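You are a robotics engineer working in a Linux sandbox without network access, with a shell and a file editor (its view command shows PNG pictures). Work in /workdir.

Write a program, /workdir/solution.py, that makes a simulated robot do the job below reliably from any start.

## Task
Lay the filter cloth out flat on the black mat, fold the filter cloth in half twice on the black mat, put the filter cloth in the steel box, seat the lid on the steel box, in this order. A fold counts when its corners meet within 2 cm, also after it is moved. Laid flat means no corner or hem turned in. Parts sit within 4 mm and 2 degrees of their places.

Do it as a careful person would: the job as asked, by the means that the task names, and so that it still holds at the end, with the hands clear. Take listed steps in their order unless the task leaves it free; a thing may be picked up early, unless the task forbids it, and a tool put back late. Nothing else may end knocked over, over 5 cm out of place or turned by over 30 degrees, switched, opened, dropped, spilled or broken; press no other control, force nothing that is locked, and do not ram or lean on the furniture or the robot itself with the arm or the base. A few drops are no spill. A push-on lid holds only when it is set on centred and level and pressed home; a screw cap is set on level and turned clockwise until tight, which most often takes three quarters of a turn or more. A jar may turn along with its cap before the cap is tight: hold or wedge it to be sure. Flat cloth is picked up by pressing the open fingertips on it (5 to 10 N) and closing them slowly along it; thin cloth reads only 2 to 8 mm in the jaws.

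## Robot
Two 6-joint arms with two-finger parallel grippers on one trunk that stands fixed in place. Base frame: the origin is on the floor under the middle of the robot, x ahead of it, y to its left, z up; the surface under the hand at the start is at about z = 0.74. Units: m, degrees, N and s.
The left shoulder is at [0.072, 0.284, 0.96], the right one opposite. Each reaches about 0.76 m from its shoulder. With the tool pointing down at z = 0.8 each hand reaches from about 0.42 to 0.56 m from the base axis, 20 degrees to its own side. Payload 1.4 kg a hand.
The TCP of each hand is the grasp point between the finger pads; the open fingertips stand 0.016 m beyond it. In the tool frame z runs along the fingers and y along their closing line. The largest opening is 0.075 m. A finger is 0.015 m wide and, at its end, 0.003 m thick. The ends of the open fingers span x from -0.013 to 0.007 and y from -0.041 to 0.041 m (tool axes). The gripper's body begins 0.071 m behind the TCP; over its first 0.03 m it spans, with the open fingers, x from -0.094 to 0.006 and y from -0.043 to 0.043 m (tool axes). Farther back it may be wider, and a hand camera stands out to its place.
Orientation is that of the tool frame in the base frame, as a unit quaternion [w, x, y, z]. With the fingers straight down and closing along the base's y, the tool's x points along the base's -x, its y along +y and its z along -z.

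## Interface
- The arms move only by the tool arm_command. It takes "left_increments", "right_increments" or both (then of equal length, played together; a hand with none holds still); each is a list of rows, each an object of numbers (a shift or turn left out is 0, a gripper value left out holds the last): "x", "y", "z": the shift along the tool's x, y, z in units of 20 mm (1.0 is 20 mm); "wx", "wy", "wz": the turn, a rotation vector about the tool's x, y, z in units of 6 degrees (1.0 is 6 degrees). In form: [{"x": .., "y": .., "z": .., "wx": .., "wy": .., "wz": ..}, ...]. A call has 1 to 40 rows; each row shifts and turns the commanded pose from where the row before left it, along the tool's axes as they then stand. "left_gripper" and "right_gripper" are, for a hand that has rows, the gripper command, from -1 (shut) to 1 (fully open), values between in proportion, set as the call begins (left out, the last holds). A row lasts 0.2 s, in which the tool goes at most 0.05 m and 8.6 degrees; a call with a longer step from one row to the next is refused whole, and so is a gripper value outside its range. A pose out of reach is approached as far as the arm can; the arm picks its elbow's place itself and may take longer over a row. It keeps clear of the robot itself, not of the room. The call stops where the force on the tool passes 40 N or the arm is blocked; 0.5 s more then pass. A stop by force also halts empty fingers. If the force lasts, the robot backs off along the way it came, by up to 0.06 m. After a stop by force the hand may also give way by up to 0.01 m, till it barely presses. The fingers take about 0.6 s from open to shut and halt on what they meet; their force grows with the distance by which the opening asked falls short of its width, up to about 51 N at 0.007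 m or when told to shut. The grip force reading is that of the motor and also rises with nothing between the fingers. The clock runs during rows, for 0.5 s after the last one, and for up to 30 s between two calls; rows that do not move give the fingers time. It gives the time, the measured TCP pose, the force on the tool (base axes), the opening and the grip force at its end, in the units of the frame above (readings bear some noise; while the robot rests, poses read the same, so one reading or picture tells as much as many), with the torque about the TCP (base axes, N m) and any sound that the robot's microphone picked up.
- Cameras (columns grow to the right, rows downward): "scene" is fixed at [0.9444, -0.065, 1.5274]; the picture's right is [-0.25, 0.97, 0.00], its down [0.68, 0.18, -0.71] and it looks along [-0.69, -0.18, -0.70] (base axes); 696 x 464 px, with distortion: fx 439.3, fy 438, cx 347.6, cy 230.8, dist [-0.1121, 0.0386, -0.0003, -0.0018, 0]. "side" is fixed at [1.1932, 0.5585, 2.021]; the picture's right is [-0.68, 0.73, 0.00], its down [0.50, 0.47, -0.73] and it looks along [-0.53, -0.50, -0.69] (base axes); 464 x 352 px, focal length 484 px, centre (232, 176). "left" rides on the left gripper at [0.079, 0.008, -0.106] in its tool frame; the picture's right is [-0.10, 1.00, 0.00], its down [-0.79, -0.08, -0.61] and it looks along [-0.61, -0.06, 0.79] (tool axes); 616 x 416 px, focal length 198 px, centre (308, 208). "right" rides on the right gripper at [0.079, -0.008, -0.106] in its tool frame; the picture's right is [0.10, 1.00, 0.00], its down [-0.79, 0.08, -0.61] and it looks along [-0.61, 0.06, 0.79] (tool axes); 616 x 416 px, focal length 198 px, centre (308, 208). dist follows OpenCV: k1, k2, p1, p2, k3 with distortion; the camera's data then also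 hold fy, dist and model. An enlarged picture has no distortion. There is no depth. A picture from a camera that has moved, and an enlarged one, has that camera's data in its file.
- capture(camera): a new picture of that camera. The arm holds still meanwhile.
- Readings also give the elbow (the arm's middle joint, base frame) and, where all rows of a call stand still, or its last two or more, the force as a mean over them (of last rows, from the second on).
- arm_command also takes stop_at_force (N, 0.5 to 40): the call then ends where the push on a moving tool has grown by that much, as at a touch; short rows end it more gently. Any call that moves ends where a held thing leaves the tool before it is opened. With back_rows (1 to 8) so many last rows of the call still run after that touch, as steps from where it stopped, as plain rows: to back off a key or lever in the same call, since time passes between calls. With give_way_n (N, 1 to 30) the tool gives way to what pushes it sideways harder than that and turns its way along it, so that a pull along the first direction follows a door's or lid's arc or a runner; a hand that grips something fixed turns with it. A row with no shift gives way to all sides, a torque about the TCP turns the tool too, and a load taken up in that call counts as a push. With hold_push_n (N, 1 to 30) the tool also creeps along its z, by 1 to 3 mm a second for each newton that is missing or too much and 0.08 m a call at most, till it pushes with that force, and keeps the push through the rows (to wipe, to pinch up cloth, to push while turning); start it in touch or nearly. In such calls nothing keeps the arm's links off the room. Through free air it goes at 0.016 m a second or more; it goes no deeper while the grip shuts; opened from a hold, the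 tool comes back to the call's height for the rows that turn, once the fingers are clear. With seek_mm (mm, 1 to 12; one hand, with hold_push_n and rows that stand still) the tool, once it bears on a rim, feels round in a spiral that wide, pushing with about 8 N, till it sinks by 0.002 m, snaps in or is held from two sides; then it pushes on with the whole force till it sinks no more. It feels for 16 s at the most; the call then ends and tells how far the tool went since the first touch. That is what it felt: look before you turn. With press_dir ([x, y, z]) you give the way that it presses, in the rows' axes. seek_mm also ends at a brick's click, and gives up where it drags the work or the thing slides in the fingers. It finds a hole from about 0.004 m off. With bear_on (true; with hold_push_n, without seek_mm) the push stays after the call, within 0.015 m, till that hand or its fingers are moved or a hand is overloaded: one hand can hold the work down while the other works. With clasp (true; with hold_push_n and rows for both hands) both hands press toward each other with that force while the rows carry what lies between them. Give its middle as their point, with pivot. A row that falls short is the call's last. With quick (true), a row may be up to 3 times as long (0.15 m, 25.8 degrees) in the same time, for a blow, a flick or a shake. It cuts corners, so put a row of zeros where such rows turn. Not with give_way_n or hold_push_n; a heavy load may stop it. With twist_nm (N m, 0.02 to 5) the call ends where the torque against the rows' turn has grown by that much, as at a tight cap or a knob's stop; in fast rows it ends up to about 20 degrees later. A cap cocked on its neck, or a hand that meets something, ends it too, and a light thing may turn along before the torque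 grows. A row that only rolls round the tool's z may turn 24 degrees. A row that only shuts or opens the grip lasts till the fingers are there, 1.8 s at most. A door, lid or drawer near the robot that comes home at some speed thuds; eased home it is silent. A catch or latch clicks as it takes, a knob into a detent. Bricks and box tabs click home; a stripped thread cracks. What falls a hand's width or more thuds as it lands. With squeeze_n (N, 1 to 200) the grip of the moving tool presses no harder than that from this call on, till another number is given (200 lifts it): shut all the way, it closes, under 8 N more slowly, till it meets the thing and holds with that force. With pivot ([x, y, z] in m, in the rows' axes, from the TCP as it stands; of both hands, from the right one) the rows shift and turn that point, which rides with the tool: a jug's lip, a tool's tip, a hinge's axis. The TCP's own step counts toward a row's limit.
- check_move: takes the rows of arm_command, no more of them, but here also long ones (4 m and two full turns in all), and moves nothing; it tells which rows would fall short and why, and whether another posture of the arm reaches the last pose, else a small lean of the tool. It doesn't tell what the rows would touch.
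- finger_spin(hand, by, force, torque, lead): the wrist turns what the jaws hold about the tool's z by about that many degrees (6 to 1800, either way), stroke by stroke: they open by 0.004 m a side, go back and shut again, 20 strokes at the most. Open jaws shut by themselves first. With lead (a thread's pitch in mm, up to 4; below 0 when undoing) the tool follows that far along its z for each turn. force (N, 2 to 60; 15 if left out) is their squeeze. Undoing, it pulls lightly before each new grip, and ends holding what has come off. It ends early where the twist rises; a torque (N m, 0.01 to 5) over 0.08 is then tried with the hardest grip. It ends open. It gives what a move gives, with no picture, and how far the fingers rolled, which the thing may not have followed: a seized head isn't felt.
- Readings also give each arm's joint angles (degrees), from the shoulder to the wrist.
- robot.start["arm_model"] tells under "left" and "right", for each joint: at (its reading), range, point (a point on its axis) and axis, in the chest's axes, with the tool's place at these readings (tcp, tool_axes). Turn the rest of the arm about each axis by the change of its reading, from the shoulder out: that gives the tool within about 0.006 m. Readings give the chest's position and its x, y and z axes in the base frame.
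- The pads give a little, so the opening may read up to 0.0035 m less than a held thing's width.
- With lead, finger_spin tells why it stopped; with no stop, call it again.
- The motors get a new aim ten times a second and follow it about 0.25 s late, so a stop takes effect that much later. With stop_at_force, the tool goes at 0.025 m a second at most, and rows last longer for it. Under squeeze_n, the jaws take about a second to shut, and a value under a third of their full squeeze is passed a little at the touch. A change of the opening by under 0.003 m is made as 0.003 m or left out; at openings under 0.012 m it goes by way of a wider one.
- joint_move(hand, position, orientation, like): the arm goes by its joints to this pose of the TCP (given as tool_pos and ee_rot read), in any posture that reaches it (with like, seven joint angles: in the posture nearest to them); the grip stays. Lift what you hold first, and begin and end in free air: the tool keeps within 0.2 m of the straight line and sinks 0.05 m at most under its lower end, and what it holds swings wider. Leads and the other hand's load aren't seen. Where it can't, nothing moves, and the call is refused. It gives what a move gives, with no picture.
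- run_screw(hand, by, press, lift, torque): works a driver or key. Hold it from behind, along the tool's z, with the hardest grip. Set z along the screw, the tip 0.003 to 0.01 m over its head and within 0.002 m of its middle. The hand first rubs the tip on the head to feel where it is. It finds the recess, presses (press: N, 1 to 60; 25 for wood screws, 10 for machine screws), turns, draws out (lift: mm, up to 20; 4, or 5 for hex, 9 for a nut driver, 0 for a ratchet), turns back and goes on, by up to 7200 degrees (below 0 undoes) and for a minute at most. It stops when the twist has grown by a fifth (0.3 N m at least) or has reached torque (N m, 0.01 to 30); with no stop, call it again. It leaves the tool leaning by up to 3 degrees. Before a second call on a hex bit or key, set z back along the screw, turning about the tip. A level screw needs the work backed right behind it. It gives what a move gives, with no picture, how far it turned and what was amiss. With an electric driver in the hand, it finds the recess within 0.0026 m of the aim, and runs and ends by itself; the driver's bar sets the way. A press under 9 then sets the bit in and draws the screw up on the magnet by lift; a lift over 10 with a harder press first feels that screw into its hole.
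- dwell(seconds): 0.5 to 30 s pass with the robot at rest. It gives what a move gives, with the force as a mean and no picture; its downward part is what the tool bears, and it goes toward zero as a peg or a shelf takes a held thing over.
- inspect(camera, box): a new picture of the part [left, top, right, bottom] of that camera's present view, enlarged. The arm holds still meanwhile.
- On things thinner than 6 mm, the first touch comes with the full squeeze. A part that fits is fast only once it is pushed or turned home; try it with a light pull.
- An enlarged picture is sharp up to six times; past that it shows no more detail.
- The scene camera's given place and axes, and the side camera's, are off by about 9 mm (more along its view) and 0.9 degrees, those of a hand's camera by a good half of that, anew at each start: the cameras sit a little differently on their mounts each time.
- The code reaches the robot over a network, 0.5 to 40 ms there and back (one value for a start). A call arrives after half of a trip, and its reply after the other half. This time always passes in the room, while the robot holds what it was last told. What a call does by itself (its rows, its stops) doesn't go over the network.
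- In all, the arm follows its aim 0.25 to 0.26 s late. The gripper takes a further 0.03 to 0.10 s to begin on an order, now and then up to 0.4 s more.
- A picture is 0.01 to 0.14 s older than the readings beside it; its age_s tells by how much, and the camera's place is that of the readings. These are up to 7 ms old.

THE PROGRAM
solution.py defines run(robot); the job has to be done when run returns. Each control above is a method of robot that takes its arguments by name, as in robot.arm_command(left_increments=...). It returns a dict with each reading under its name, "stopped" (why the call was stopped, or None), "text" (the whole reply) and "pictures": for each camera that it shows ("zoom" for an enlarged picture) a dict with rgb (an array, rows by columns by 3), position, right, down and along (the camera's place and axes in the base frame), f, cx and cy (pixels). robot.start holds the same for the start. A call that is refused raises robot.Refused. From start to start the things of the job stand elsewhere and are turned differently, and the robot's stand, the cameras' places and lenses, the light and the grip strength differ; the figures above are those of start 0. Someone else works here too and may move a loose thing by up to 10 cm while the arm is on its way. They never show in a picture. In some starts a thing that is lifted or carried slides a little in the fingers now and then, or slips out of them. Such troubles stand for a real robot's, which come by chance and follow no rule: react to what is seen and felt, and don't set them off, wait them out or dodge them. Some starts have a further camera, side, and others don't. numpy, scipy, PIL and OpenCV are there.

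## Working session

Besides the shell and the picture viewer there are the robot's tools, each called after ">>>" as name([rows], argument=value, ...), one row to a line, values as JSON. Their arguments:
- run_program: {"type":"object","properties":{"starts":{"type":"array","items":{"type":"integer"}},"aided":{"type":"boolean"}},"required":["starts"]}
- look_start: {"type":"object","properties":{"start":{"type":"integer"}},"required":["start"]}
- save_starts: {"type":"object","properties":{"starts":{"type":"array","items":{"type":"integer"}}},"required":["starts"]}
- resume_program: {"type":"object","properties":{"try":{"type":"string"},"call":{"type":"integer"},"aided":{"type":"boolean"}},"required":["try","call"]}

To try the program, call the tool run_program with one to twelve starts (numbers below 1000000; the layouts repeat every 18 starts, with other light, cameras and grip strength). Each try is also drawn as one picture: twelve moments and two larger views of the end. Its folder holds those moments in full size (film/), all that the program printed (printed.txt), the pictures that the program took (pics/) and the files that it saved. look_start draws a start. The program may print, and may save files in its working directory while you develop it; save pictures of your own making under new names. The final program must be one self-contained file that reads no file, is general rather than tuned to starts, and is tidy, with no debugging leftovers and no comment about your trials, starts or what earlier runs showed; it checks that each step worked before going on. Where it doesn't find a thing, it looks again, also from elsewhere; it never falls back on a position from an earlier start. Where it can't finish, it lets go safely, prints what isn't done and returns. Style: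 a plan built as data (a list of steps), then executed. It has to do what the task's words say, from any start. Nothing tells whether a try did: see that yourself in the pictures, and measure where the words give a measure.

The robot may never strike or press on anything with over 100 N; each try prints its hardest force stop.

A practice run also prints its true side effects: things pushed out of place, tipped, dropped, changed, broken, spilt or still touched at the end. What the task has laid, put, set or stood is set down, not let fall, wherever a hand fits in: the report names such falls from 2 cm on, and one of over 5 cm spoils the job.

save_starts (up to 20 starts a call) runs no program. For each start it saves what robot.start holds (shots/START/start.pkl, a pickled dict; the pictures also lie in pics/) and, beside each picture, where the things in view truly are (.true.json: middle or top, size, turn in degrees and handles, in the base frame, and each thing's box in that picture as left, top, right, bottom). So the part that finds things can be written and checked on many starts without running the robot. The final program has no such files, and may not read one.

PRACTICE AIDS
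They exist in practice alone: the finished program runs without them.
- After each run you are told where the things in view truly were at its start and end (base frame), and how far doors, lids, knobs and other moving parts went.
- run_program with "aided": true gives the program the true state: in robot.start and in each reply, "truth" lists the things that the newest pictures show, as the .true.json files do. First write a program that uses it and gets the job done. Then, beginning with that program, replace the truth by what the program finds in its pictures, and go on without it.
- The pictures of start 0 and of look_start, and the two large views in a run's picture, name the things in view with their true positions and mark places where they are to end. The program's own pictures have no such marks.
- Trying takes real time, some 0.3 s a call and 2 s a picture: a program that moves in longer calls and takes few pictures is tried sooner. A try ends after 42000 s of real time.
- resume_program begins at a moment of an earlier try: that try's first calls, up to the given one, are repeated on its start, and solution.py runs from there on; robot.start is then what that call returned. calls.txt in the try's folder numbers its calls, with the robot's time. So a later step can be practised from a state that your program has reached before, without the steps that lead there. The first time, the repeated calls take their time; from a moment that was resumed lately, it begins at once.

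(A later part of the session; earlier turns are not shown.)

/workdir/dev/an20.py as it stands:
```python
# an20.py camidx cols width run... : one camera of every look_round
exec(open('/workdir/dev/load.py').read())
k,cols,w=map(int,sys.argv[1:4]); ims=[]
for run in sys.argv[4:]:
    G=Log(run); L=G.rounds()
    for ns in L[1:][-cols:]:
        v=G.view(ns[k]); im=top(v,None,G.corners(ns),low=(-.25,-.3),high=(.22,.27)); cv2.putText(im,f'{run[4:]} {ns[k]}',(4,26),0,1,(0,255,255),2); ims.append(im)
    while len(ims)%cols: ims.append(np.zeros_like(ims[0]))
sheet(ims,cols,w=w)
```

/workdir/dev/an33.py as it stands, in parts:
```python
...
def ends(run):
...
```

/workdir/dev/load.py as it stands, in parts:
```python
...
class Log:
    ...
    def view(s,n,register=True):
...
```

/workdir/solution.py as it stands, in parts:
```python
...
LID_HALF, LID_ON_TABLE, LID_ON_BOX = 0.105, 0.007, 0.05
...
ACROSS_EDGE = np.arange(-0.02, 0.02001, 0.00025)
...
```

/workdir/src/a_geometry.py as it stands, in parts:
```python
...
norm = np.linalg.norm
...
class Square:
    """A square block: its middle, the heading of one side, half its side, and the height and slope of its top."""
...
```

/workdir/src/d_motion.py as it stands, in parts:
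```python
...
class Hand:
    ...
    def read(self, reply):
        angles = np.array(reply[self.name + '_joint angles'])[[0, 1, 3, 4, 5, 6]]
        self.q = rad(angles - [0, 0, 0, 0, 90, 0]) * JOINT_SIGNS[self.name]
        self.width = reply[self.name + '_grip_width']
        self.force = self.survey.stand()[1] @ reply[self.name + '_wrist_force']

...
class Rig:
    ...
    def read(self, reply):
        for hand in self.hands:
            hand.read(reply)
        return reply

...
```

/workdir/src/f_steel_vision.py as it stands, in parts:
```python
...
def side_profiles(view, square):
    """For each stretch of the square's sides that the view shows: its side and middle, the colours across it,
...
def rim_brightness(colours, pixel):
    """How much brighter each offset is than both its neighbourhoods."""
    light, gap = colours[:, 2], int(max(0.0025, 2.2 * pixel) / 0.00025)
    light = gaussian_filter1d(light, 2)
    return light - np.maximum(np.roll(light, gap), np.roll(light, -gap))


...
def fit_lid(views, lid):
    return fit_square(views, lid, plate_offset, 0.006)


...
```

```bash
cd /workdir; for r in runs/012_start{1,2,4,5,7,8}; do echo "=== $r"; grep -v -e ' miss' -e 'press' $r/notes.txt | cut -c1-200 | head -45; done 2>/dev/null
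```

```text
=== runs/012_start1
[0 0s] 1 {1: 0.024, 2: 0.044, 4: 0.052} arc 0 {'pull': 0.008, 'short': 0.025, 'drop': 0.022, 'last': 75, 'grip': 'corner', 'along': 0, 'lax': 0.12}
[17 16s] == area 0.0252 open 0.280 top 0.804 [[-46, 344, 0], [-75, 186, 1], [-76, 129, 1], [-198, 278, -1]]
[26 29s]    held l w17 z4 pinch 19 tool [[-1, -2, -3]]
[35 47s] == area 0.0332 open 0.370 top 0.776 [[171, -59, 1], [35, -61, 2], [-91, 228, 13], [42, -50, 5]]
[35 47s] quad sides [353, 85, 151, 287] bulge [18, 1, 16, 13] blunt [6, 3, 13, 0] angle [45, 103, 97, 97]
[35 47s] hem cost 4.868
[45 60s]    held l w17 z8 pinch 3 tool [[3, -3, -10]] r w17 z10 pinch 13 tool [[6, 1, 1]]
[48 68s] taut 0.320 flips [np.False_, np.False_] [10, -13]
[50 74s]    laid l w14 z14 pinch 3 tool [[2, -2, -13]] r w17 z15 pinch 13 tool [[5, -2, 5]]
[51 75s] !! right hand out of reach, approached as far as the arm can: row 1 (row 1: the arm can't take that pose from this posture; short by 
[53 78s] anchor right True
[58 82s] == area 0.0993 open 0.950 top 0.762 [[171, -141, 11], [-135, -112, 1], [-131, 198, 12], [177, 183, 2]]
[58 82s] quad sides [307, 325, 317, 313] bulge [25, 8, 4, 6] blunt [9, 2, 9, 10] angle [85, 82, 89, 96]
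[58 82s] hem cost 1.545
[68 96s]    held l w17 z12 pinch 9 tool [[-5, -1, -9]] r w17 z12 pinch 12 tool [[3, -1, 1]]
[71 104s] taut 0.309 flips [np.False_, np.False_] [5, 3]
[73 109s]    laid l w14 z15 pinch 9 tool [[-4, -1, -13]] r w17 z17 pinch 12 tool [[3, 0, 1]]
[74 110s] !! right hand out of reach, approached as far as the arm can: row 1 (row 1: the arm can't take that pose from this posture; short by 
[76 113s] anchor right True
[81 117s] == area 0.1036 open 0.990 top 0.753 [[194, -124, 11], [-121, -122, 1], [-136, 189, 11], [185, 199, 2]]
[81 117s] quad sides [319, 324, 327, 315] bulge [4, 5, 2, 1] blunt [7, 3, 8, 12] angle [92, 84, 89, 89]
[81 117s] hem cost 1.674
[90 132s] !! stopped in row 3 (right hand): the held thing left the tool; the commanded pose is now the measured one
[91 132s]    held l w17 z12 pinch 12 tool [[2, -1, -6]] r w0 z11 pinch 10 tool [[3, 4, 10]]
[107 149s]    held r w17 z11 pinch 13 tool [[5, -1, -1]]
[110 157s] taut 0.314 flips [np.False_, np.False_] [-1, -1]
[111 162s] !! left hand out of reach, approached as far as the arm can: row 20 (row 20: the arm would meet the robot's body; short by 0.004 m an
[113 163s]    laid l w17 z16 pinch 12 tool [[3, -2, -8]] r w17 z17 pinch 13 tool [[4, 0, -1]]
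[114 164s] !! right hand out of reach, approached as far as the arm can: row 1 (row 1: the arm can't take that pose from this posture; short by 
[115 165s] !! left hand out of reach, approached as far as the arm can: row 1 (row 1: the arm would meet the robot's body; short by 0.013 m and 
[116 166s] !! left hand out of reach, approached as far as the arm can: row 1 (row 1: the arm would meet the robot's body; short by 0.014 m and 
[117 166s] anchor right True
[118 167s] !! left hand out of reach, approached as far as the arm can: row 1 (row 1: the arm would meet the robot's body; short by 0.012 m and 
[119 168s] !! left hand out of reach, approached as far as the arm can: row 1 (row 1: the arm would meet the robot's body; short by 0.012 m and 
[120 169s] !! stopped in row 3 (left hand): the force on the tool passed its limit at 40 N (the readings are from after the stop); the commanded
[124 169s] == area 0.1060 open 1.000 top 0.753 [[198, -119, 11], [-118, -127, 1], [-138, 187, 5], [186, 203, 2]]
[124 169s] quad sides [323, 320, 316, 325] bulge [11, 11, 13, 3] blunt [0, 2, 9, 9] angle [104, 84, 78, 93]
[124 169s] fold plan 1.017
[134 185s]    held l w17 z7 pinch 16 tool [[2, 1, -3]] r w17 z7 pinch 15 tool [[2, -3, -6]]
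[137 190s]    mid l w14 z123 pinch 16 tool [[2, 0, -7]] r w14 z126 pinch 15 tool [[-1, 0, -10]]
[138 194s] folded [-5, -5, 3] [0, 9, 1] goals [-136, 192] [-126, -132] [43, 45]
[140 194s]    down l w11 z13 pinch 16 tool [[2, 1, -7]] r w14 z11 pinch 15 tool [[1, -1, -10]]
[147 201s] == area 0.0506 open 0.500 top 0.757 [[-134, -132, 10], [-117, -124, 1], [-138, 187, 1], [-146, 186, 3]]
[147 201s] fold plan 6.200 6.749
[157 231s]    held l w25 z6 pinch 25 tool [[80, -82, -8], [81, -83, -11]] r w25 z10 pinch 27 tool [[1, 2, 2], [3, 0, 4]]
=== runs/012_start2
[0 0s] 2 {1: 0.03, 2: 0.044, 4: 0.052} arc 1 {'pull': 0.008, 'short': 0.025, 'drop': 0.022, 'last': 75, 'grip': 'corner', 'along': 0, 'lax': 0.12}
[17 16s] == area 0.0257 open 0.270 top 0.788 [[-64, 402, 1], [-25, 284, -1], [-64, 212, -1], [-222, 347, -1]]
[26 30s]    held l w20 z9 pinch 13 tool [[-4, -1, 0]]
[35 49s] == area 0.0434 open 0.480 top 0.770 [[-40, 48, 2], [126, -69, 9], [-26, -34, 1], [-167, 229, 19]]
[35 49s] hem cost 5.323
[45 63s]    held l w20 z9 pinch 13 tool [[-6, -1, -1]] r w24 z8 pinch 15 tool [[6, -35, 8]]
[49 72s] taut 0.346 flips [np.False_, np.False_] [5, 1]
[51 77s]    laid l w16 z16 pinch 13 tool [[-4, -1, -5]] r w24 z16 pinch 15 tool [[-23, -71, 72]]
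[58 85s] == area 0.0744 open 0.740 top 0.767 [[-138, -52, 8], [-40, -176, 1], [68, 81, 2], [-211, 207, 7]]
[58 85s] quad sides [317, 273, 189, 321] bulge [13, 16, 21, 6] blunt [3, 1, 0, 0] angle [103, 90, 130, 123]
[58 85s] hem cost 4.508
[67 100s] !! stopped in row 3 (right hand): the held thing left the tool; the commanded pose is now the measured one
[68 100s]    held l w20 z7 pinch 20 tool [[3, 0, -4]] r w0 z10 pinch 14 tool [[-10, -92, -1]]
[82 116s]    held r w24 z10 pinch 15 tool [[-4, -88, -2]]
[85 124s] taut 0.331 flips [np.False_, np.False_] [2, 17]
[87 129s]    laid l w20 z11 pinch 20 tool [[4, -1, -9]] r w24 z13 pinch 15 tool [[-9, -60, 44]]
[94 136s] == area 0.0721 open 0.710 top 0.764 [[-143, -79, 13], [-37, -131, 3], [65, 97, 3], [-242, 172, 6]]
[94 136s] quad sides [320, 229, 209, 317] bulge [6, 4, 18, 12] blunt [7, 2, 0, 1] angle [89, 88, 108, 102]
[94 136s] hem cost 3.937
[104 150s]    held l w16 z7 pinch 15 tool [[-11, 1, -2]] r w0 z10 pinch 17 tool [[5, -96, 0]]
[115 163s]    held r w0 z9 pinch 16 tool [[3, -97, -1]]
[129 179s]    held r w0 z14 pinch 20 tool [[-4, -96, 3]]
[138 189s] == area 0.0733 open 0.720 top 0.765 [[-143, -79, 13], [-37, -131, 3], [65, 97, 3], [-239, 170, 7]]
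[138 189s] quad sides [326, 229, 214, 324] bulge [16, 3, 21, 7] blunt [2, 1, 0, 3] angle [103, 91, 108, 96]
[138 189s] hem cost 5.272
[148 203s]    held l w16 z8 pinch 18 tool [[6, 3, -2]] r w0 z4 pinch 16 tool [[23, -3, 2]]
[159 219s]    held r w0 z5 pinch 15 tool [[13, -3, 4]]
[170 232s]    held r w20 z4 pinch 15 tool [[12, -9, 3]]
[173 239s] taut 0.229 flips [np.True_, np.True_] [18, 11]
[175 245s]    laid l w16 z21 pinch 18 tool [[4, -1, -7]] r w16 z15 pinch 15 tool [[32, -57, 38]]
[176 246s] !! left hand out of reach, approached as far as the arm can: row 1 (row 1: the arm can't take that pose from this posture; short by 0
[178 249s] anchor left True
[183 253s] == area 0.0757 open 0.740 top 0.765 [[79, -100, 17], [-122, -50, 19], [-205, 149, 1], [117, 139, 1]]
[183 253s] quad sides [324, 223, 301, 220] bulge [9, 15, 31, 2] blunt [0, 1, 0, 4] angle [101, 99, 121, 107]
[183 253s] hem cost 3.693
[196 270s]    held l w16 z5 pinch 18 tool [[-2, 0, -4]] r w16 z8 pinch 18 tool [[26, -78, -4]]
[199 278s] taut 0.225 flips [np.False_, np.False_] [-3, 10]
[201 283s]    laid l w16 z16 pinch 18 tool [[1, 0, -9]] r w16 z16 pinch 18 tool [[47, -45, 29]]
[208 291s] == area 0.0834 open 0.810 top 0.779 [[106, -77, 10], [-121, -71, 21], [-212, 146, 3], [111, 155, 1]]
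[208 291s] quad sides [325, 222, 312, 226] bulge [7, 9, 56, 2] blunt [1, 1, 4, 2] angle [97, 102, 98, 122]
[208 291s] Traceback (most recent call last):
  File "solution.py", line 1578, in run
    try: experiment(spy, rig, resumed)
         ~~~~~~~~~~^^^^^^^^^^^^^^^^^^^
  File "solution.py", line 1616, in experiment
=== runs/012_start4
[0 0s] 4 {1: 0.024, 2: 0.044, 4: 0.052} arc 2 {'pull': 0.008, 'short': 0, 'drop': 0.018, 'last': 75, 'grip': 'side', 'along': -0.03, 'lax': 0.12}
[17 16s] == area 0.0262 open 0.270 top 0.800 [[-61, 370, 0], [-53, 223, 7], [-73, 179, 1], [-173, 321, -1]]
[26 34s]    held l w0 z4 pinch 16 tool [[1, 14, 2]]
[37 46s]    held l w16 z4 pinch 16 tool [[-1, 1, -2]]
[46 65s] == area 0.0416 open 0.450 top 0.769 [[38, -154, 1], [5, 10, 1], [-165, 229, 16], [25, 23, 1]]
[46 65s] hem cost 7.751
[56 80s]    held l w14 z6 pinch 7 tool [[7, -2, -10]] r w16 z4 pinch 16 tool [[3, -1, -2]]
[61 89s] taut 0.485 flips [np.False_, np.True_] [-5, -6]
[63 95s]    laid l w16 z12 pinch 7 tool [[11, -2, -8]] r w16 z12 pinch 16 tool [[0, -2, -6]]
[70 102s] == area 0.0436 open 0.450 top 0.764 [[-127, -179, 13], [34, 57, 5], [-190, 268, 10], [27, 47, 3]]
[70 102s] hem cost 4.412
[82 117s]    held l w13 z8 pinch 12 tool [[-1, 14, 2]] r w20 z12 pinch 12 tool [[-7, 0, -4]]
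[85 125s] taut 0.285 flips [np.True_, np.True_] [47, 74]
[87 133s]    laid l w13 z17 pinch 12 tool [[-14, 5, 0]] r w20 z19 pinch 12 tool [[-10, 0, -4]]
[88 134s] !! right hand out of reach, approached as far as the arm can: row 1 (row 1: the arm can't take that pose from this posture; short by 
[90 137s] anchor right True
[95 141s] == area 0.1003 open 0.950 top 0.760 [[-209, -126, 12], [103, -126, 14], [109, 194, 1], [-216, 176, 5]]
[95 141s] quad sides [327, 321, 301, 288] bulge [5, 4, 11, 5] blunt [2, 1, 10, 0] angle [97, 87, 92, 116]
[95 141s] hem cost 2.138
[107 156s]    held l w13 z5 pinch 17 tool [[7, 2, -1]] r w16 z5 pinch 14 tool [[-2, -2, -9]]
[110 162s] taut 0.316 flips [np.True_, np.True_] [-2, 1]
[111 165s] !! stopped in row 6 (left hand): the held thing left the tool; the commanded pose is now the measured one
[121 179s] == area 0.0483 open 0.490 top 0.782 [[122, -137, 2], [15, -126, 35], [75, 18, 6], [136, 150, 1]]
[121 179s] quad sides [188, 295, 138, 203] bulge [16, 47, 6, 8] blunt [0, 1, 0, 4] angle [136, 94, 131, 93]
[121 179s] hem cost 4.821
[133 199s]    held l w23 z5 pinch 15 tool [[8, 4, -2]] r w0 z22 pinch 5 tool [[20, 28, -13]]
[144 215s]    held r w0 z3 pinch 9 tool [[1, 15, -22]]
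[155 228s]    held r w23 z3 pinch 8 tool [[2, 18, -23]]
[159 237s] taut 0.349 flips [np.True_, np.False_] [-11, -21]
[161 244s]    laid l w23 z18 pinch 15 tool [[6, 3, 0]] r w20 z16 pinch 8 tool [[-71, 6, 11]]
[162 245s] !! right hand out of reach, approached as far as the arm can: row 1 (row 1: the arm can't take that pose from this posture; short by 
[164 248s] anchor right True
[169 252s] == area 0.0457 open 0.470 top 0.774 [[11, 44, 8], [-142, -183, 10], [-113, -30, 5], [-256, 158, -1]]
[169 252s] quad sides [284, 252, 87, 289] bulge [19, 16, 4, 23] blunt [1, 2, 0, 1] angle [35, 84, 78, 110]
[169 252s] hem cost 4.713
[181 270s]    held l w16 z5 pinch 21 tool [[3, 4, -9]] r w20 z8 pinch 10 tool [[17, -6, -7]]
[185 278s] taut 0.308 flips [np.True_, np.True_] [45, 22]
[187 287s]    laid l w16 z23 pinch 21 tool [[0, 2, -7]] r w18 z16 pinch 10 tool [[8, -10, 3]]
[194 294s] == area 0.1026 open 0.980 top 0.760 [[-207, 181, 2], [-190, -128, 18], [95, -140, 1], [115, 166, 12]]
[194 294s] quad sides [326, 308, 295, 322] bulge [5, 4, 4, 14] blunt [3, 3, 2, 1] angle [86, 91, 99, 109]
[194 294s] fold plan 4.028
[206 322s]    held l w18 z5 pinch 17 tool [[-4, 2, -13]] r w0 z7 pinch 12 tool [[3, -11, 2]]
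[217 338s]    held r w0 z4 pinch 13 tool [[-1, -15, 2]]
[227 352s] !! stopped in row 4 (right hand): the held thing left the tool; the commanded pose is now the measured one
[228 352s]    held r w0 z2 pinch 11 tool [[-1, -7, 1]]
=== runs/012_start5
[0 0s] 5 {1: 0.03, 2: 0.044, 4: 0.052} arc 0 {'pull': 0.008, 'short': 0, 'drop': 0.018, 'last': 75, 'grip': 'side', 'along': -0.03, 'lax': 0.12}
[17 16s] == area 0.0291 open 0.290 top 0.794 [[-29, 339, 0], [14, 229, -1], [-16, 148, 1], [-193, 301, -1]]
[26 30s]    held l w17 z3 pinch 20 tool [[1, -2, -2]]
[35 47s] == area 0.0270 open 0.330 top 0.767 [[109, -60, 1], [11, -38, 10], [-154, 228, 16], [15, -31, 7]]
[35 47s] quad sides [176, 97, 68, 245] bulge [5, 3, 3, 102] blunt [0, 2, 1, 3] angle [2, 111, 123, 98]
[35 47s] hem cost 8.295
[47 63s]    held l w13 z8 pinch 10 tool [[122, -101, 2]] r w23 z-15 pinch 16 tool [[-41, 51, -10]]
[50 71s] taut 0.268 flips [np.False_, np.False_] [-10, -21]
[51 76s] !! left hand out of reach, approached as far as the arm can: row 20 (row 20: the arm would meet the robot's body; short by 0.003 m an
[52 77s] !! left hand out of reach, approached as far as the arm can: row 1 (row 1: the arm would meet the robot's body; short by 0.013 m and 
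[54 78s]    laid l w13 z19 pinch 10 tool [[-85, -41, 49]] r w23 z22 pinch 16 tool [[-51, 1, 31]]
[56 80s] !! right hand out of reach, approached as far as the arm can: row 1 (row 1: the arm would meet the robot's body; short by 0.015 m and
[57 80s] anchor left True
[58 82s] !! right hand out of reach, approached as far as the arm can: row 1 (row 1: the arm would meet the robot's body; short by 0.015 m and
[59 82s] !! right hand out of reach, approached as far as the arm can: row 1 (row 1: the arm would meet the robot's body; short by 0.012 m and
[61 84s] anchor right True
[66 88s] == area 0.0271 open 0.310 top 0.782 [[-123, -128, 1], [-206, 0, 22], [-66, 178, 1], [-208, -27, 17]]
[66 88s] quad sides [127, 320, 73, 259] bulge [4, 57, 1, 21] blunt [2, 5, 0, 2] angle [107, 38, 87, 123]
[66 88s] hem cost 3.407
[76 102s]    held l w21 z9 pinch 13 tool [[-121, -62, 10]] r w15 z6 pinch 20 tool [[-3, -4, -6]]
[80 111s] taut 0.308 flips [np.False_, np.True_] [-1, 12]
[81 116s] !! left hand out of reach, approached as far as the arm can: row 21 (row 21: the arm would meet the robot's body; short by 0.009 m an
[83 116s]    laid l w21 z16 pinch 13 tool [[78, -62, 82]] r w15 z15 pinch 20 tool [[1, 1, -11]]
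[86 121s] anchor left True
[91 125s] == area 0.0591 open 0.590 top 0.770 [[-177, -130, 18], [-160, 52, 1], [-34, 225, 1], [67, 32, 1]]
[91 125s] quad sides [162, 270, 288, 294] bulge [12, 8, 20, 10] blunt [5, 1, 2, 2] angle [100, 82, 90, 61]
[91 125s] hem cost 2.259
[103 140s]    held l w17 z5 pinch 14 tool [[-38, -17, 1]] r w0 z5 pinch 23 tool [[-33, -28, 16]]
[116 154s]    held r w23 z3 pinch 19 tool [[-20, -23, -9]]
[119 161s] taut 0.265 flips [np.True_, np.True_] [-37, -23]
[121 166s]    laid l w15 z13 pinch 14 tool [[-1, 25, 30]] r w23 z20 pinch 19 tool [[-3, -26, -2]]
[128 174s] == area 0.1001 open 0.950 top 0.757 [[84, -157, 1], [135, 155, 3], [-178, 217, 9], [-172, -60, 15]]
[128 174s] quad sides [320, 316, 269, 326] bulge [6, 2, 2, 38] blunt [3, 2, 2, 1] angle [85, 93, 92, 129]
[128 174s] hem cost 1.082
[134 183s] !! stopped in row 5 (right hand): the force on the tool passed its limit at 40 N (the readings are from after the stop); the commande
[140 191s]    held l w17 z6 pinch 19 tool [[-5, 2, -4]] r w0 z18 pinch 1 tool [[-20, -3, 19]]
[152 210s] !! stopped in row 3 (right hand): the held thing left the tool; the commanded pose is now the measured one
[153 210s]    held r w0 z2 pinch 16 tool [[-15, -34, 0]]
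[164 222s]    held r w17 z-0 pinch 17 tool [[3, -2, -9]]
[167 228s] taut 0.311 flips [np.True_, np.True_] [11, 11]
[169 233s]    laid l w17 z13 pinch 19 tool [[-6, -1, -9]] r w17 z15 pinch 17 tool [[4, -1, -13]]
[176 241s] == area 0.1055 open 0.990 top 0.750 [[-195, -130, 6], [-206, 189, 1], [119, 204, 0], [124, -115, 1]]
[176 241s] quad sides [323, 318, 318, 320] bulge [5, 3, 4, 5] blunt [1, 2, 3, 2] angle [99, 91, 87, 93]
[176 241s] fold plan 1.932
[188 259s]    held l w0 z4 pinch 22 tool [[5, 15, 3]] r w11 z10 pinch 21 tool [[11, -9, 5]]
=== runs/012_start7
[0 0s] 7 {1: 0.024, 2: 0.044, 4: 0.052} arc 1 {'pull': 0.008, 'short': 0.025, 'drop': 0.022, 'last': 75, 'grip': 'corner', 'along': 0, 'lax': 0.12}
[17 16s] == area 0.0295 open 0.300 top 0.798 [[-66, 428, 0], [-9, 311, -1], [-26, 219, -1], [-225, 348, -1]]
[26 30s]    held l w25 z7 pinch 12 tool [[42, -25, 2]]
[35 50s] == area 0.0435 open 0.470 top 0.787 [[-86, 244, -1], [61, 53, 7], [140, -110, 1], [79, 41, 1]]
[35 50s] hem cost 5.298
[45 67s]    held l w0 z7 pinch 10 tool [[13, -88, 5]] r w0 z5 pinch 10 tool [[-4, -7, 6]]
[57 81s]    held l w21 z5 pinch 7 tool [[8, -82, 4]] r w0 z6 pinch 12 tool [[2, 1, 3]]
[68 94s]    held r w19 z6 pinch 14 tool [[5, -2, -10]]
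[70 98s] taut 0.182 flips [np.True_, np.True_] [14, 8]
[72 104s]    laid l w19 z16 pinch 7 tool [[89, 69, 8]] r w19 z15 pinch 14 tool [[5, -1, -14]]
[79 111s] == area 0.0702 open 0.700 top 0.772 [[167, 135, 1], [-14, 128, 28], [-140, -66, 2], [183, -56, 4]]
[79 111s] quad sides [170, 226, 327, 277] bulge [21, 7, 8, 85] blunt [0, 2, 2, 0] angle [111, 82, 99, 99]
[79 111s] hem cost 3.931
[89 124s]    held l w17 z4 pinch 16 tool [[3, 1, -5]] r w15 z9 pinch 16 tool [[5, -2, -3]]
[92 134s] taut 0.321 flips [np.False_, np.False_] [-87, -96]
[94 139s]    laid l w17 z14 pinch 16 tool [[3, 0, -10]] r w15 z19 pinch 16 tool [[-1, 0, -5]]
[101 146s] == area 0.1049 open 0.990 top 0.756 [[192, -115, 14], [186, 198, 1], [-138, 189, 5], [-128, -131, 4]]
[101 146s] quad sides [319, 317, 324, 319] bulge [6, 3, 3, 3] blunt [2, 1, 9, 4] angle [105, 100, 90, 85]
[101 146s] fold plan 3.478
[113 165s]    held l w13 z6 pinch 15 tool [[3, 0, 4]] r w17 z7 pinch 11 tool [[0, -2, -4]]
[116 171s]    mid l w11 z97 pinch 15 tool [[4, 0, 4]] r w17 z98 pinch 11 tool [[-2, -1, -8]]
[117 174s] folded [-4, -1, -2] [2, 3, 2] goals [-136, 189] [-129, -130] [37, 41]
[119 174s]    down l w11 z8 pinch 15 tool [[2, 0, 2]] r w17 z12 pinch 11 tool [[-1, 0, -7]]
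[126 182s] == area 0.0509 open 0.510 top 0.756 [[-126, -133, 7], [-130, 177, 10], [-138, 188, 1], [-121, -134, 4]]
[126 182s] fold plan 6.395 7.224
[136 213s]    held l w27 z5 pinch 29 tool [[75, -85, -14], [74, -93, -24]] r w23 z14 pinch 28 tool [[8, 0, -4], [6, 0, -16]]
[147 226s]    held r w25 z9 pinch 27 tool [[8, -1, -11], [7, -2, -22]]
[150 232s]    mid l w25 z100 pinch 29 tool [[114, 26, 48], [124, 23, 49]] r w25 z101 pinch 27 tool [[6, -1, -15], [4, -1, -26]]
[151 235s] folded [-7, -5, 7] [11, 3, 5] goals [26, -128] [-130, -132] [23, 53]
[153 235s]    down l w25 z21 pinch 29 tool [[98, 69, 20], [107, 65, 14]] r w25 z19 pinch 27 tool [[7, 3, -15], [4, 3, -26]]
[160 242s] == area 0.0257 open 0.280 top 0.762 [[-132, -126, 2], [-127, -147, 1], [-137, -132, 7], [-121, -134, 3]]
[160 242s] box plan [(0.7, -45, 0, False), (0.7, -45, 0, True), (0.9, -45, 0, True)]
[172 262s]    held r w23 z7 pinch 31 tool [[6, 0, -4], [13, -1, 5], [26, -3, 5], [13, 5, -24]]
[186 279s]    held r w27 z9 pinch 32 tool [[-4, -1, -3], [4, 0, 7], [17, -2, 7], [11, 0, -21]]
[197 292s]    held r w25 z7 pinch 27 tool [[-8, -1, -2], [-2, 9, 6], [11, 8, 6], [10, 0, -22]]
[199 295s] Traceback (most recent call last):
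  File "solution.py", line 1578, in run
    try: experiment(spy, rig, resumed)
         ~~~~~~~~~~^^^^^^^^^^^^^^^^^^^
  File "solution.py", line 1616, in experiment
    o=spread_cloth(rig,site,6); o=fold_far_to_near(rig,site,o); o=fold_sideways(rig,site,o); box_cloth(rig,site,o)
                                                                                             ~~~~~~~~~^^^^^^^^^^^^
  File "solution.py", line 1493, in box_cloth
    raise Failed('the folded cloth cannot be taken')
<run_path>.Failed: the folded cloth cannot be taken
=== runs/012_start8
[0 0s] 8 {1: 0.03, 2: 0.044, 4: 0.052} arc 2 {'pull': 0.008, 'short': 0.025, 'drop': 0.022, 'last': 75, 'grip': 'corner', 'along': 0, 'lax': 0.12}
[17 16s] == area 0.0255 open 0.280 top 0.791 [[-7, 365, 0], [29, 230, 2], [-1, 170, 1], [-141, 299, -1]]
[26 30s]    held l w15 z5 pinch 21 tool [[-1, -1, -2]]
[35 47s] == area 0.0300 open 0.340 top 0.765 [[91, -52, 1], [-7, -58, 1], [-147, 223, 17], [9, -45, 1]]
[35 47s] quad sides [347, 54, 140, 298] bulge [8, 0, 41, 6] blunt [9, 0, 2, 1] angle [18, 134, 121, 88]
[35 47s] hem cost 4.603
[45 61s]    held l w15 z8 pinch 13 tool [[-1, 0, -12]] r w15 z5 pinch 19 tool [[-14, -1, -3]]
[47 68s] taut 0.293 flips [np.False_, np.False_] [-4, -32]
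[48 74s] !! right hand out of reach, approached as far as the arm can: row 21 (row 21: the arm would meet the robot's body; short by 0.003 m a
[50 74s]    laid l w15 z17 pinch 13 tool [[-1, 0, -15]] r w11 z20 pinch 19 tool [[-11, -2, -6]]
[52 76s] !! right hand out of reach, approached as far as the arm can: row 1 (row 1: the arm would meet the robot's body; short by 0.013 m and
[53 77s] !! right hand out of reach, approached as far as the arm can: row 1 (row 1: the arm would meet the robot's body; short by 0.013 m and
[55 79s] anchor right True
[60 83s] == area 0.0968 open 0.920 top 0.767 [[104, -133, 2], [-182, -119, 1], [-189, 188, 19], [122, 179, 7]]
[60 83s] quad sides [309, 308, 295, 305] bulge [4, 22, 22, 1] blunt [4, 2, 2, 12] angle [92, 100, 76, 93]
[60 83s] hem cost 1.495
[73 101s]    held l w19 z9 pinch 19 tool [[13, 1, -16]] r w19 z8 pinch 17 tool [[0, 3, 1]]
[76 109s] !! stopped in row 3 (right hand): the held thing left the tool; the commanded pose is now the measured one
[86 124s] == area 0.0162 open 0.200 top 0.786 [[155, 103, 1], [219, 214, 21], [30, 128, 7], [193, 264, 20]]
[86 124s] quad sides [156, 155, 113, 60] bulge [21, 45, 25, 6] blunt [0, 3, 1, 21] angle [127, 103, 100, 34]
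[97 139s]    held l w23 z7 pinch 8 tool [[10, 11, 2]]
[106 156s] == area 0.0231 open 0.280 top 0.787 [[-10, 76, 1], [-53, 131, 19], [-163, 166, 1], [41, 96, 2]]
[106 156s] quad sides [75, 216, 234, 64] bulge [1, 16, 57, 3] blunt [1, 5, 1, 0] angle [127, 104, 100, 113]
[115 169s]    held l w23 z6 pinch 18 tool [[14, 0, -13]]
[124 187s] == area 0.0464 open 0.500 top 0.772 [[3, 42, 1], [94, -108, 8], [53, 22, 1], [-153, 232, 7]]
[124 187s] hem cost 4.876
[134 201s]    held l w19 z10 pinch 10 tool [[3, 0, -20]] r w0 z9 pinch 14 tool [[-29, -80, 11]]
[145 213s]    held r w27 z7 pinch 14 tool [[-31, -77, 9]]
[149 222s] taut 0.322 flips [np.False_, np.False_] [-5, 17]
[151 228s]    laid l w19 z15 pinch 10 tool [[5, -2, -21]] r w23 z15 pinch 14 tool [[-1, -49, 51]]
[158 235s] == area 0.0669 open 0.680 top 0.770 [[71, 73, 12], [-27, -198, 9], [-129, -78, 1], [-236, 168, 2]]
[158 235s] quad sides [320, 253, 185, 298] bulge [5, 10, 18, 11] blunt [2, 1, 1, 1] angle [82, 99, 96, 123]
[158 235s] Traceback (most recent call last):
  File "solution.py", line 1578, in run
    try: experiment(spy, rig, resumed)
         ~~~~~~~~~~^^^^^^^^^^^^^^^^^^^
  File "solution.py", line 1616, in experiment
    o=spread_cloth(rig,site,6); o=fold_far_to_near(rig,site,o); o=fold_sideways(rig,site,o); box_cloth(rig,site,o)
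  File "solution.py", line 1362, in spread_cloth
    raise Failed('the cloth does not lie flat')
<run_path>.Failed: the cloth does not lie flat
```

```bash
cd /workdir; cat shots/1/pics/000_scene.true.json | python3 -c "import json,sys; d=json.load(sys.stdin); [print(t) for t in d['things']]; print({k:v for k,v in d.items() if k!='things'})"; python3 dev/an20.py 0 6 320 012_start1 012_start2 012_start4 012_start5 012_start17 016_start17
```

```text
{'name': 'filter cloth', 'centre': [0.336, 0.196, 0.759], 'corners': [[0.354, 0.059, 0.743], [0.436, 0.235, 0.744], [0.277, 0.264, 0.764], [0.212, 0.218, 0.752]], 'top_z': 0.804, 'own_corners': [[0.384, 0.274, 0.742], [0.355, 0.116, 0.743], [0.354, 0.059, 0.743], [0.232, 0.208, 0.741]], 'lies_open': 0.28, 'box': [292, 297, 400, 366]}
{'name': 'black mat', 'top': [0.43, -0.07, 0.742], 'size': [0.4, 0.43], 'yaw': -90.0}
{'name': 'cloth box', 'top': [0.33, -0.387, 0.744], 'size': [0.2, 0.2], 'yaw': -90.0}
{'name': 'steel lid', 'centre': [0.659, -0.388, 0.757], 'size': [0.21, 0.21, 0.034], 'yaw': -176.0, 'tilt': 0, 'foot_top_z': [0.74, 0.774], 'box': [261, 169, 348, 209]}
{'name': 'steel box', 'centre': [0.33, -0.387, 0.765], 'size': [0.206, 0.206, 0.05], 'yaw': -90.0, 'tilt': 0, 'foot_top_z': [0.74, 0.79], 'box': [367, 176, 449, 232]}
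{'time_s': 0.0}
```

View /workdir/dev/t.png

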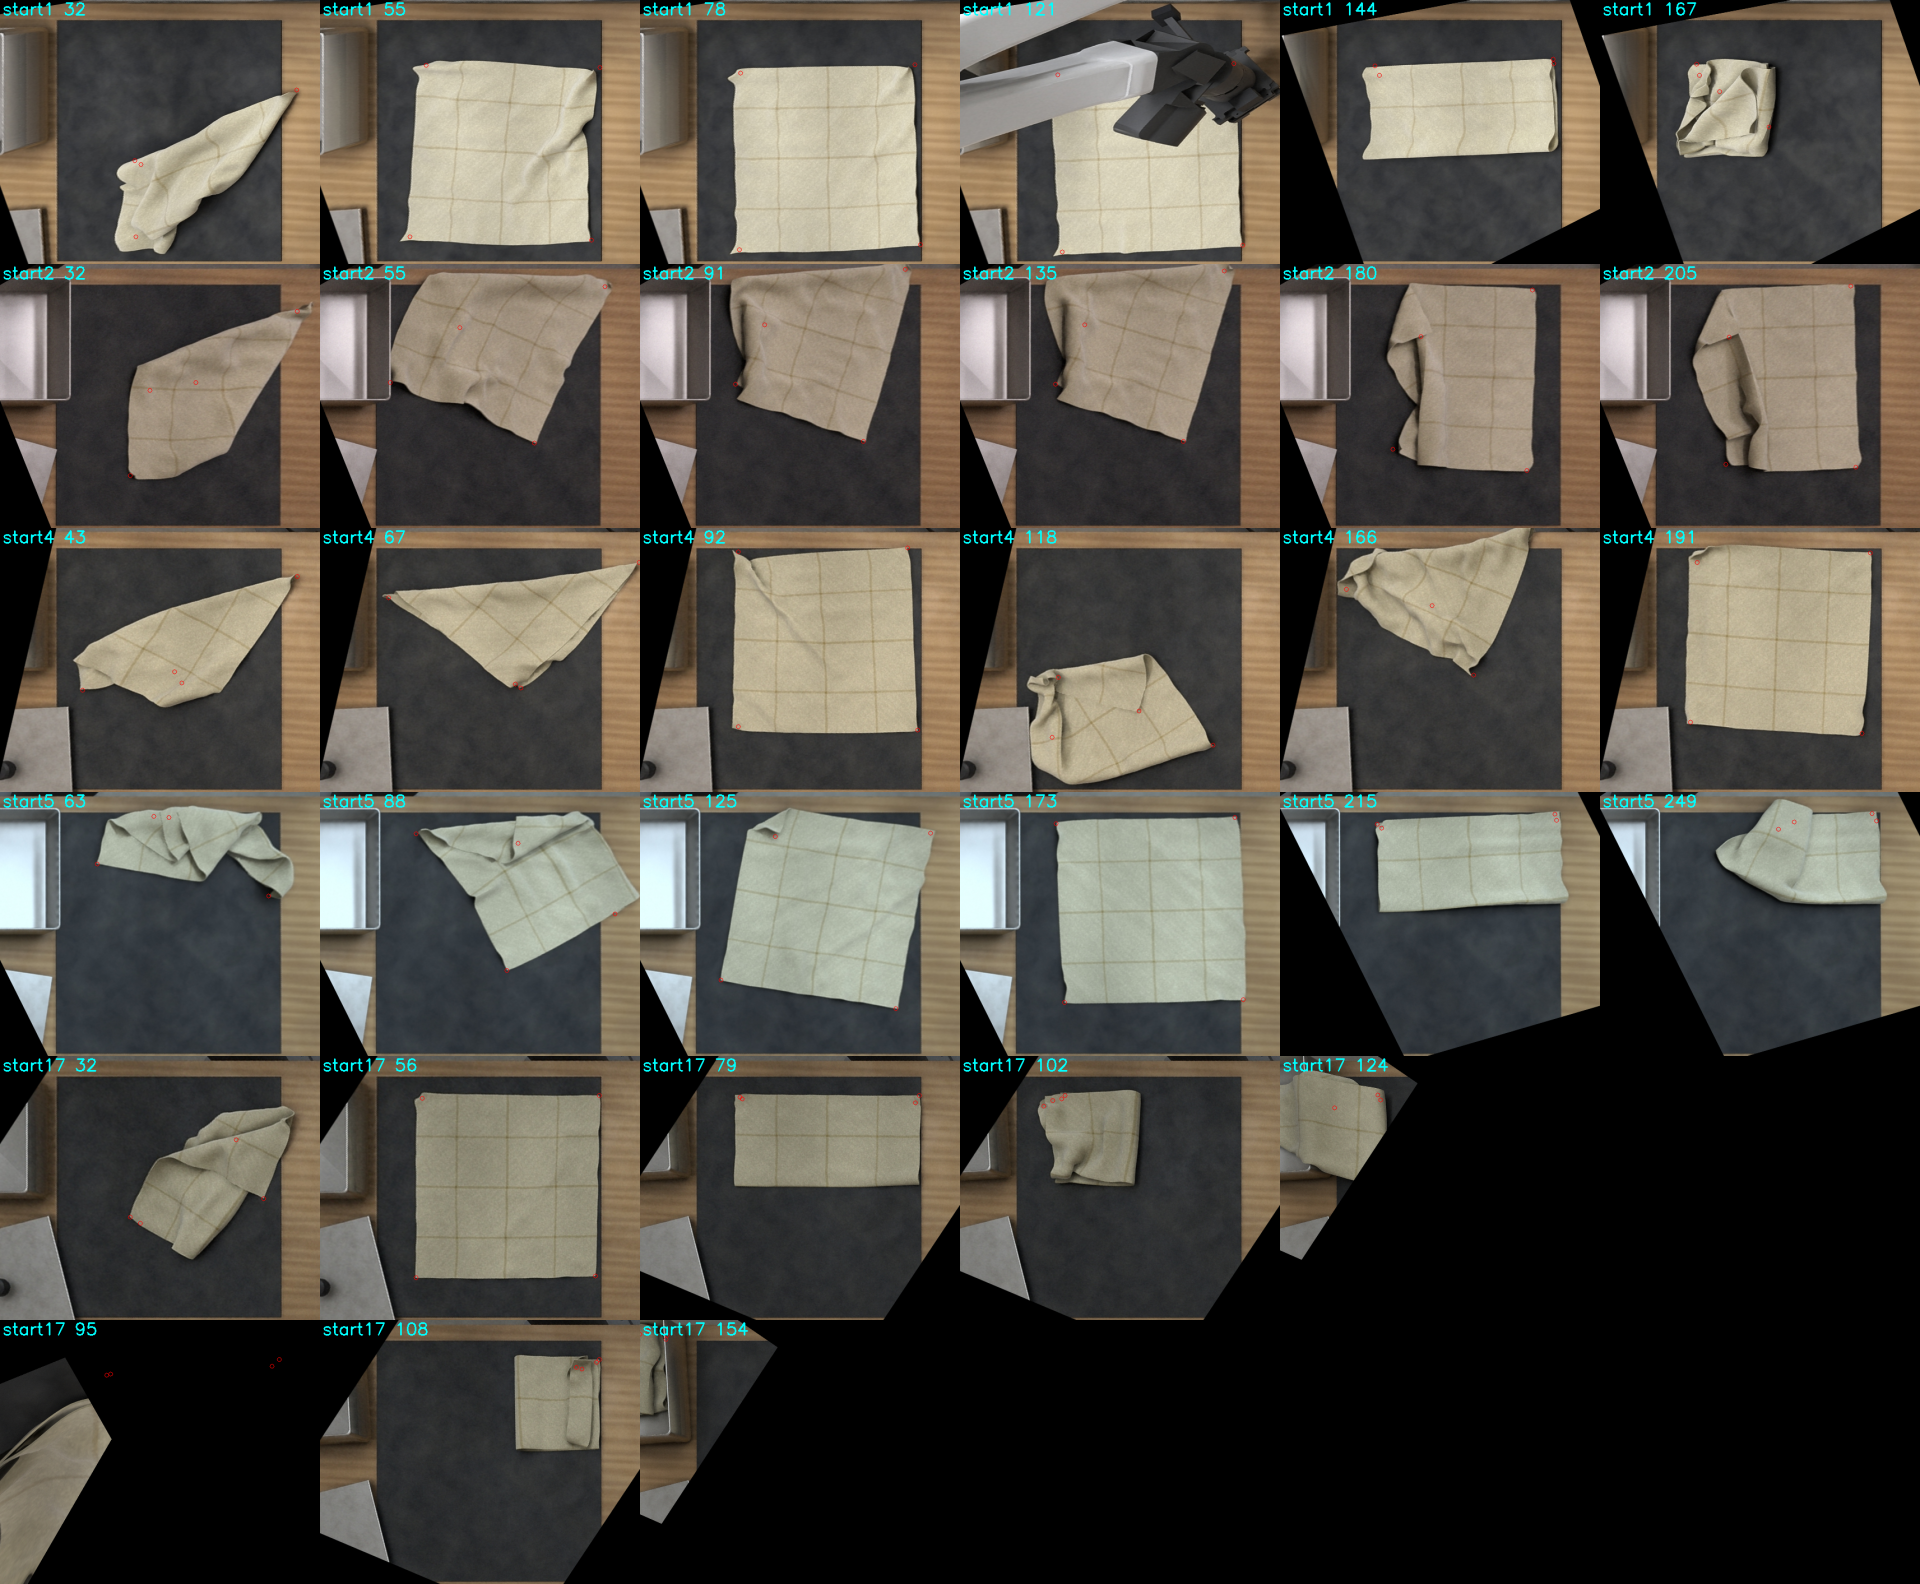

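```bash
cd /workdir; cat > dev/an34.py <<'E'
exec(open('/workdir/dev/an33.py').read().split("if __name__")[0])
def slit(view,lid):
    ridges=np.zeros((4,len(ACROSS_EDGE))); n=np.zeros(4)
    R={s:[] for s in range(4)}
    for side,spot,colours,pixel,shift in side_profiles(view,lid):
        tint=colours[:,:2]-colours[:,1:]-view.white
        b=rim_brightness(colours,pixel)*(ACROSS_EDGE>0.0025)*(ACROSS_EDGE<.017)*(tint[:,0]<0.13)
        R[side].append(b.max())
    return [np.median(r) if len(r)>2 else -1 for r in R.values()]
import os
if os.path.exists('/tmp/ends.pkl'): E=pickle.load(open('/tmp/ends.pkl','rb'))
else:
    E=[e for e in ends('017') if not e[0].startswith('0:')]
rows=[]
for name,V,L,B in E:
    S=fit_lid(V,Square(B.middle,B.yaw,LID_HALF,LID_ON_BOX))
    d=(L.middle-B.middle)*1e3
    if S is None: rows.append((norm(d),name,d.round(),'z',round((L.height-LID_ON_BOX)*1e3),'no fit')); continue
    rows.append((norm(d),name,d.round(),'z',round((L.height-LID_ON_BOX)*1e3),'| z %.1f sl %.1f'%((S.height-LID_ON_BOX)*1e3,np.degrees(norm(S.slope))),'off',((S.middle-B.middle)*1e3).round(),np.round(slit(V[-1],S),2)))
for r in sorted(rows,key=lambda r:(r[0]>5,r[4])): print(*r[1:])
E
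python3 dev/an34.py
```

```text
1:120 [ 2. -1.] z 0 | z -0.0 sl 0.1 off [ 2. -2.] [ 0. -1.  0.  0.]
1:153 [-1.  1.] z 0 | z -0.1 sl 0.1 off [-1.  1.] [ 0. -1.  0.  0.]
1:193 [-1. -1.] z 0 | z -0.0 sl 0.1 off [-1. -1.] [ 0. -1.  0.  0.]
11:100 [ 2. -2.] z 0 | z 0.5 sl 0.1 off [ 2. -2.] [ 0. -1.  0.  0.]
11:171 [ 1. -1.] z 0 | z 0.4 sl 0.1 off [ 1. -2.] [ 0. -1.  0.  0.]
12:60 [ 0. -2.] z 0 | z -0.4 sl 0.3 off [ 0. -3.] [ 0. -1.  0.  0.]
14:57 [-1. -1.] z 0 | z -0.8 sl 0.3 off [-1. -2.] [ 0. -1.  0.  0.]
14:167 [ 1. -1.] z 0 | z -0.9 sl 0.4 off [ 1. -2.] [ 0. -1.  0.  0.]
16:53 [-1.  0.] z 0 | z 0.7 sl 0.2 off [-1. -0.] [ 0. -1.  0.  0.]
16:86 [ 2. -1.] z 0 | z 0.7 sl 0.2 off [ 2. -2.] [ 0. -1.  0.  0.]
16:163 [0. 1.] z 0 | z 0.6 sl 0.2 off [ 0. -0.] [ 0. -1.  0.  0.]
16:202 [ 1. -1.] z 0 | z 0.6 sl 0.2 off [ 2. -2.] [ 0. -1.  0.  0.]
2:126 [ 1. -2.] z 0 | z 0.7 sl 0.1 off [ 1. -3.] [ 0. -1.  0.  0.]
3:59 [ 0. -1.] z 0 | z 0.4 sl 0.2 off [-0. -2.] [ 0. -1.  0.  0.]
3:164 [ 2. -2.] z 0 | z 0.5 sl 0.2 off [ 2. -3.] [ 0. -1.  0.  0.]
4:55 [0. 0.] z 0 | z 0.6 sl 0.2 off [-0. -0.] [ 0. -1.  0.  0.]
4:93 [ 1. -1.] z 0 | z 0.7 sl 0.1 off [ 1. -2.] [ 0. -1.  0.  0.]
4:204 [ 1. -1.] z 0 | z 0.7 sl 0.0 off [ 1. -2.] [ 0. -1.  0.  0.]
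6:63 [ 2. -1.] z 0 | z 0.4 sl 0.2 off [ 2. -2.] [ 0. -1.  0.  0.]
6:93 [-1.  0.] z 0 | z 0.2 sl 0.1 off [-1. -1.] [ 0. -1.  0.  0.]
6:164 [ 2. -1.] z 0 | z 0.2 sl 0.1 off [ 2. -2.] [ 0.   -1.    0.    0.01]
8:98 [ 1. -1.] z 0 | z 0.3 sl 0.2 off [ 1. -2.] [ 0. -1.  0.  0.]
9:129 [ 2. -1.] z 0 | z -0.1 sl 0.2 off [ 1. -2.] [ 0. -1.  0.  0.]
9:170 [ 2. -2.] z 0 | z -0.3 sl 0.4 off [ 2. -2.] [ 0. -1.  0.  0.]
9:202 [ 1. -1.] z 0 | z -0.2 sl 0.3 off [ 0. -1.] [ 0. -1.  0.  0.]
1:52 [4. 0.] z 3 | z 3.0 sl 1.4 off [ 5. -0.] [ 0. -1.  0.  0.]
12:110 [ 0. -3.] z 3 | z 2.6 sl 1.8 off [ 1. -4.] [ 0.   -1.    0.    0.01]
12:185 [3. 0.] z 3 | z 2.9 sl 1.5 off [ 3. -1.] [ 0. -1.  0.  0.]
14:131 [0. 4.] z 3 | z 2.1 sl 1.9 off [-1.  4.] [ 0. -1.  0.  0.]
16:127 [1. 2.] z 3 | z 3.6 sl 1.7 off [1. 2.] [ 0. -1.  0.  0.]
2:168 [1. 2.] z 3 | z 3.5 sl 1.4 off [1. 1.] [ 0. -1.  0.  0.]
3:88 [-4. -1.] z 3 | z 3.2 sl 1.5 off [-5. -2.] [ 0. -1.  0.  0.]
3:124 [1. 3.] z 3 | z 3.2 sl 1.7 off [1. 3.] [ 0. -1.  0.  0.]
3:195 [-4. -1.] z 3 | z 3.2 sl 1.6 off [-4. -1.] [ 0. -1.  0.  0.]
4:132 [2. 1.] z 3 | z 3.4 sl 1.4 off [2. 1.] [ 0. -1.  0.  0.]
8:209 [1. 2.] z 3 | z 3.3 sl 1.3 off [1. 2.] [ 0.   -1.    0.01  0.  ]
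9:61 [-1. -1.] z 3 | z 2.5 sl 1.5 off [-2. -1.] [ 0. -1.  0.  0.]
9:94 [-1. -3.] z 3 | z 2.7 sl 1.4 off [-2. -3.] [ 0. -1.  0.  0.]
12:150 [-1.  1.] z 4 | z 4.0 sl 1.7 off [-1.  0.] [ 0. -1.  0.  0.]
11:133 [4. 2.] z 6 | z 2.8 sl 0.4 off [4. 3.] [ 0. -1.  0.  0.]
2:202 [-1. -1.] z 6 | z 6.0 sl 2.3 off [-2. -2.] [ 0. -1.  0.  0.]
4:168 [-4.  2.] z 6 | z 6.3 sl 1.9 off [-4.  2.] [ 0. -1.  0.  0.]
14:97 [-9. -1.] z 0 | z -0.7 sl 0.4 off [-8. -1.] [ 0.93 -1.    0.    0.  ]
14:207 [-8. -2.] z 0 | z -0.7 sl 0.3 off [-8. -3.] [ 0.86 -1.    0.    0.  ]
8:169 [-8. -1.] z 0 | z 0.3 sl 0.2 off [-8. -2.] [ 0.47 -1.    0.01  0.  ]
11:57 [11.  7.] z 3 | z 3.1 sl 1.8 off [11.  7.] [ 0.   -1.    0.75  0.74]
2:89 [5. 0.] z 3 | z 3.5 sl 1.8 off [ 5. -0.] [ 0. -1.  0.  0.]
6:126 [10. -6.] z 3 | z 3.1 sl 1.9 off [10. -7.] [ 0.   -1.    0.65  0.01]
8:131 [-11.   2.] z 3 | z 3.3 sl 1.3 off [-11.   2.] [ 0.74 -1.    0.    0.  ]
1:85 [14. -4.] z 6 no fit
8:56 [ 7. -3.] z 6 | z 6.1 sl 0.4 off [ 7. -4.] [ 0. -1.  0.  0.]
```

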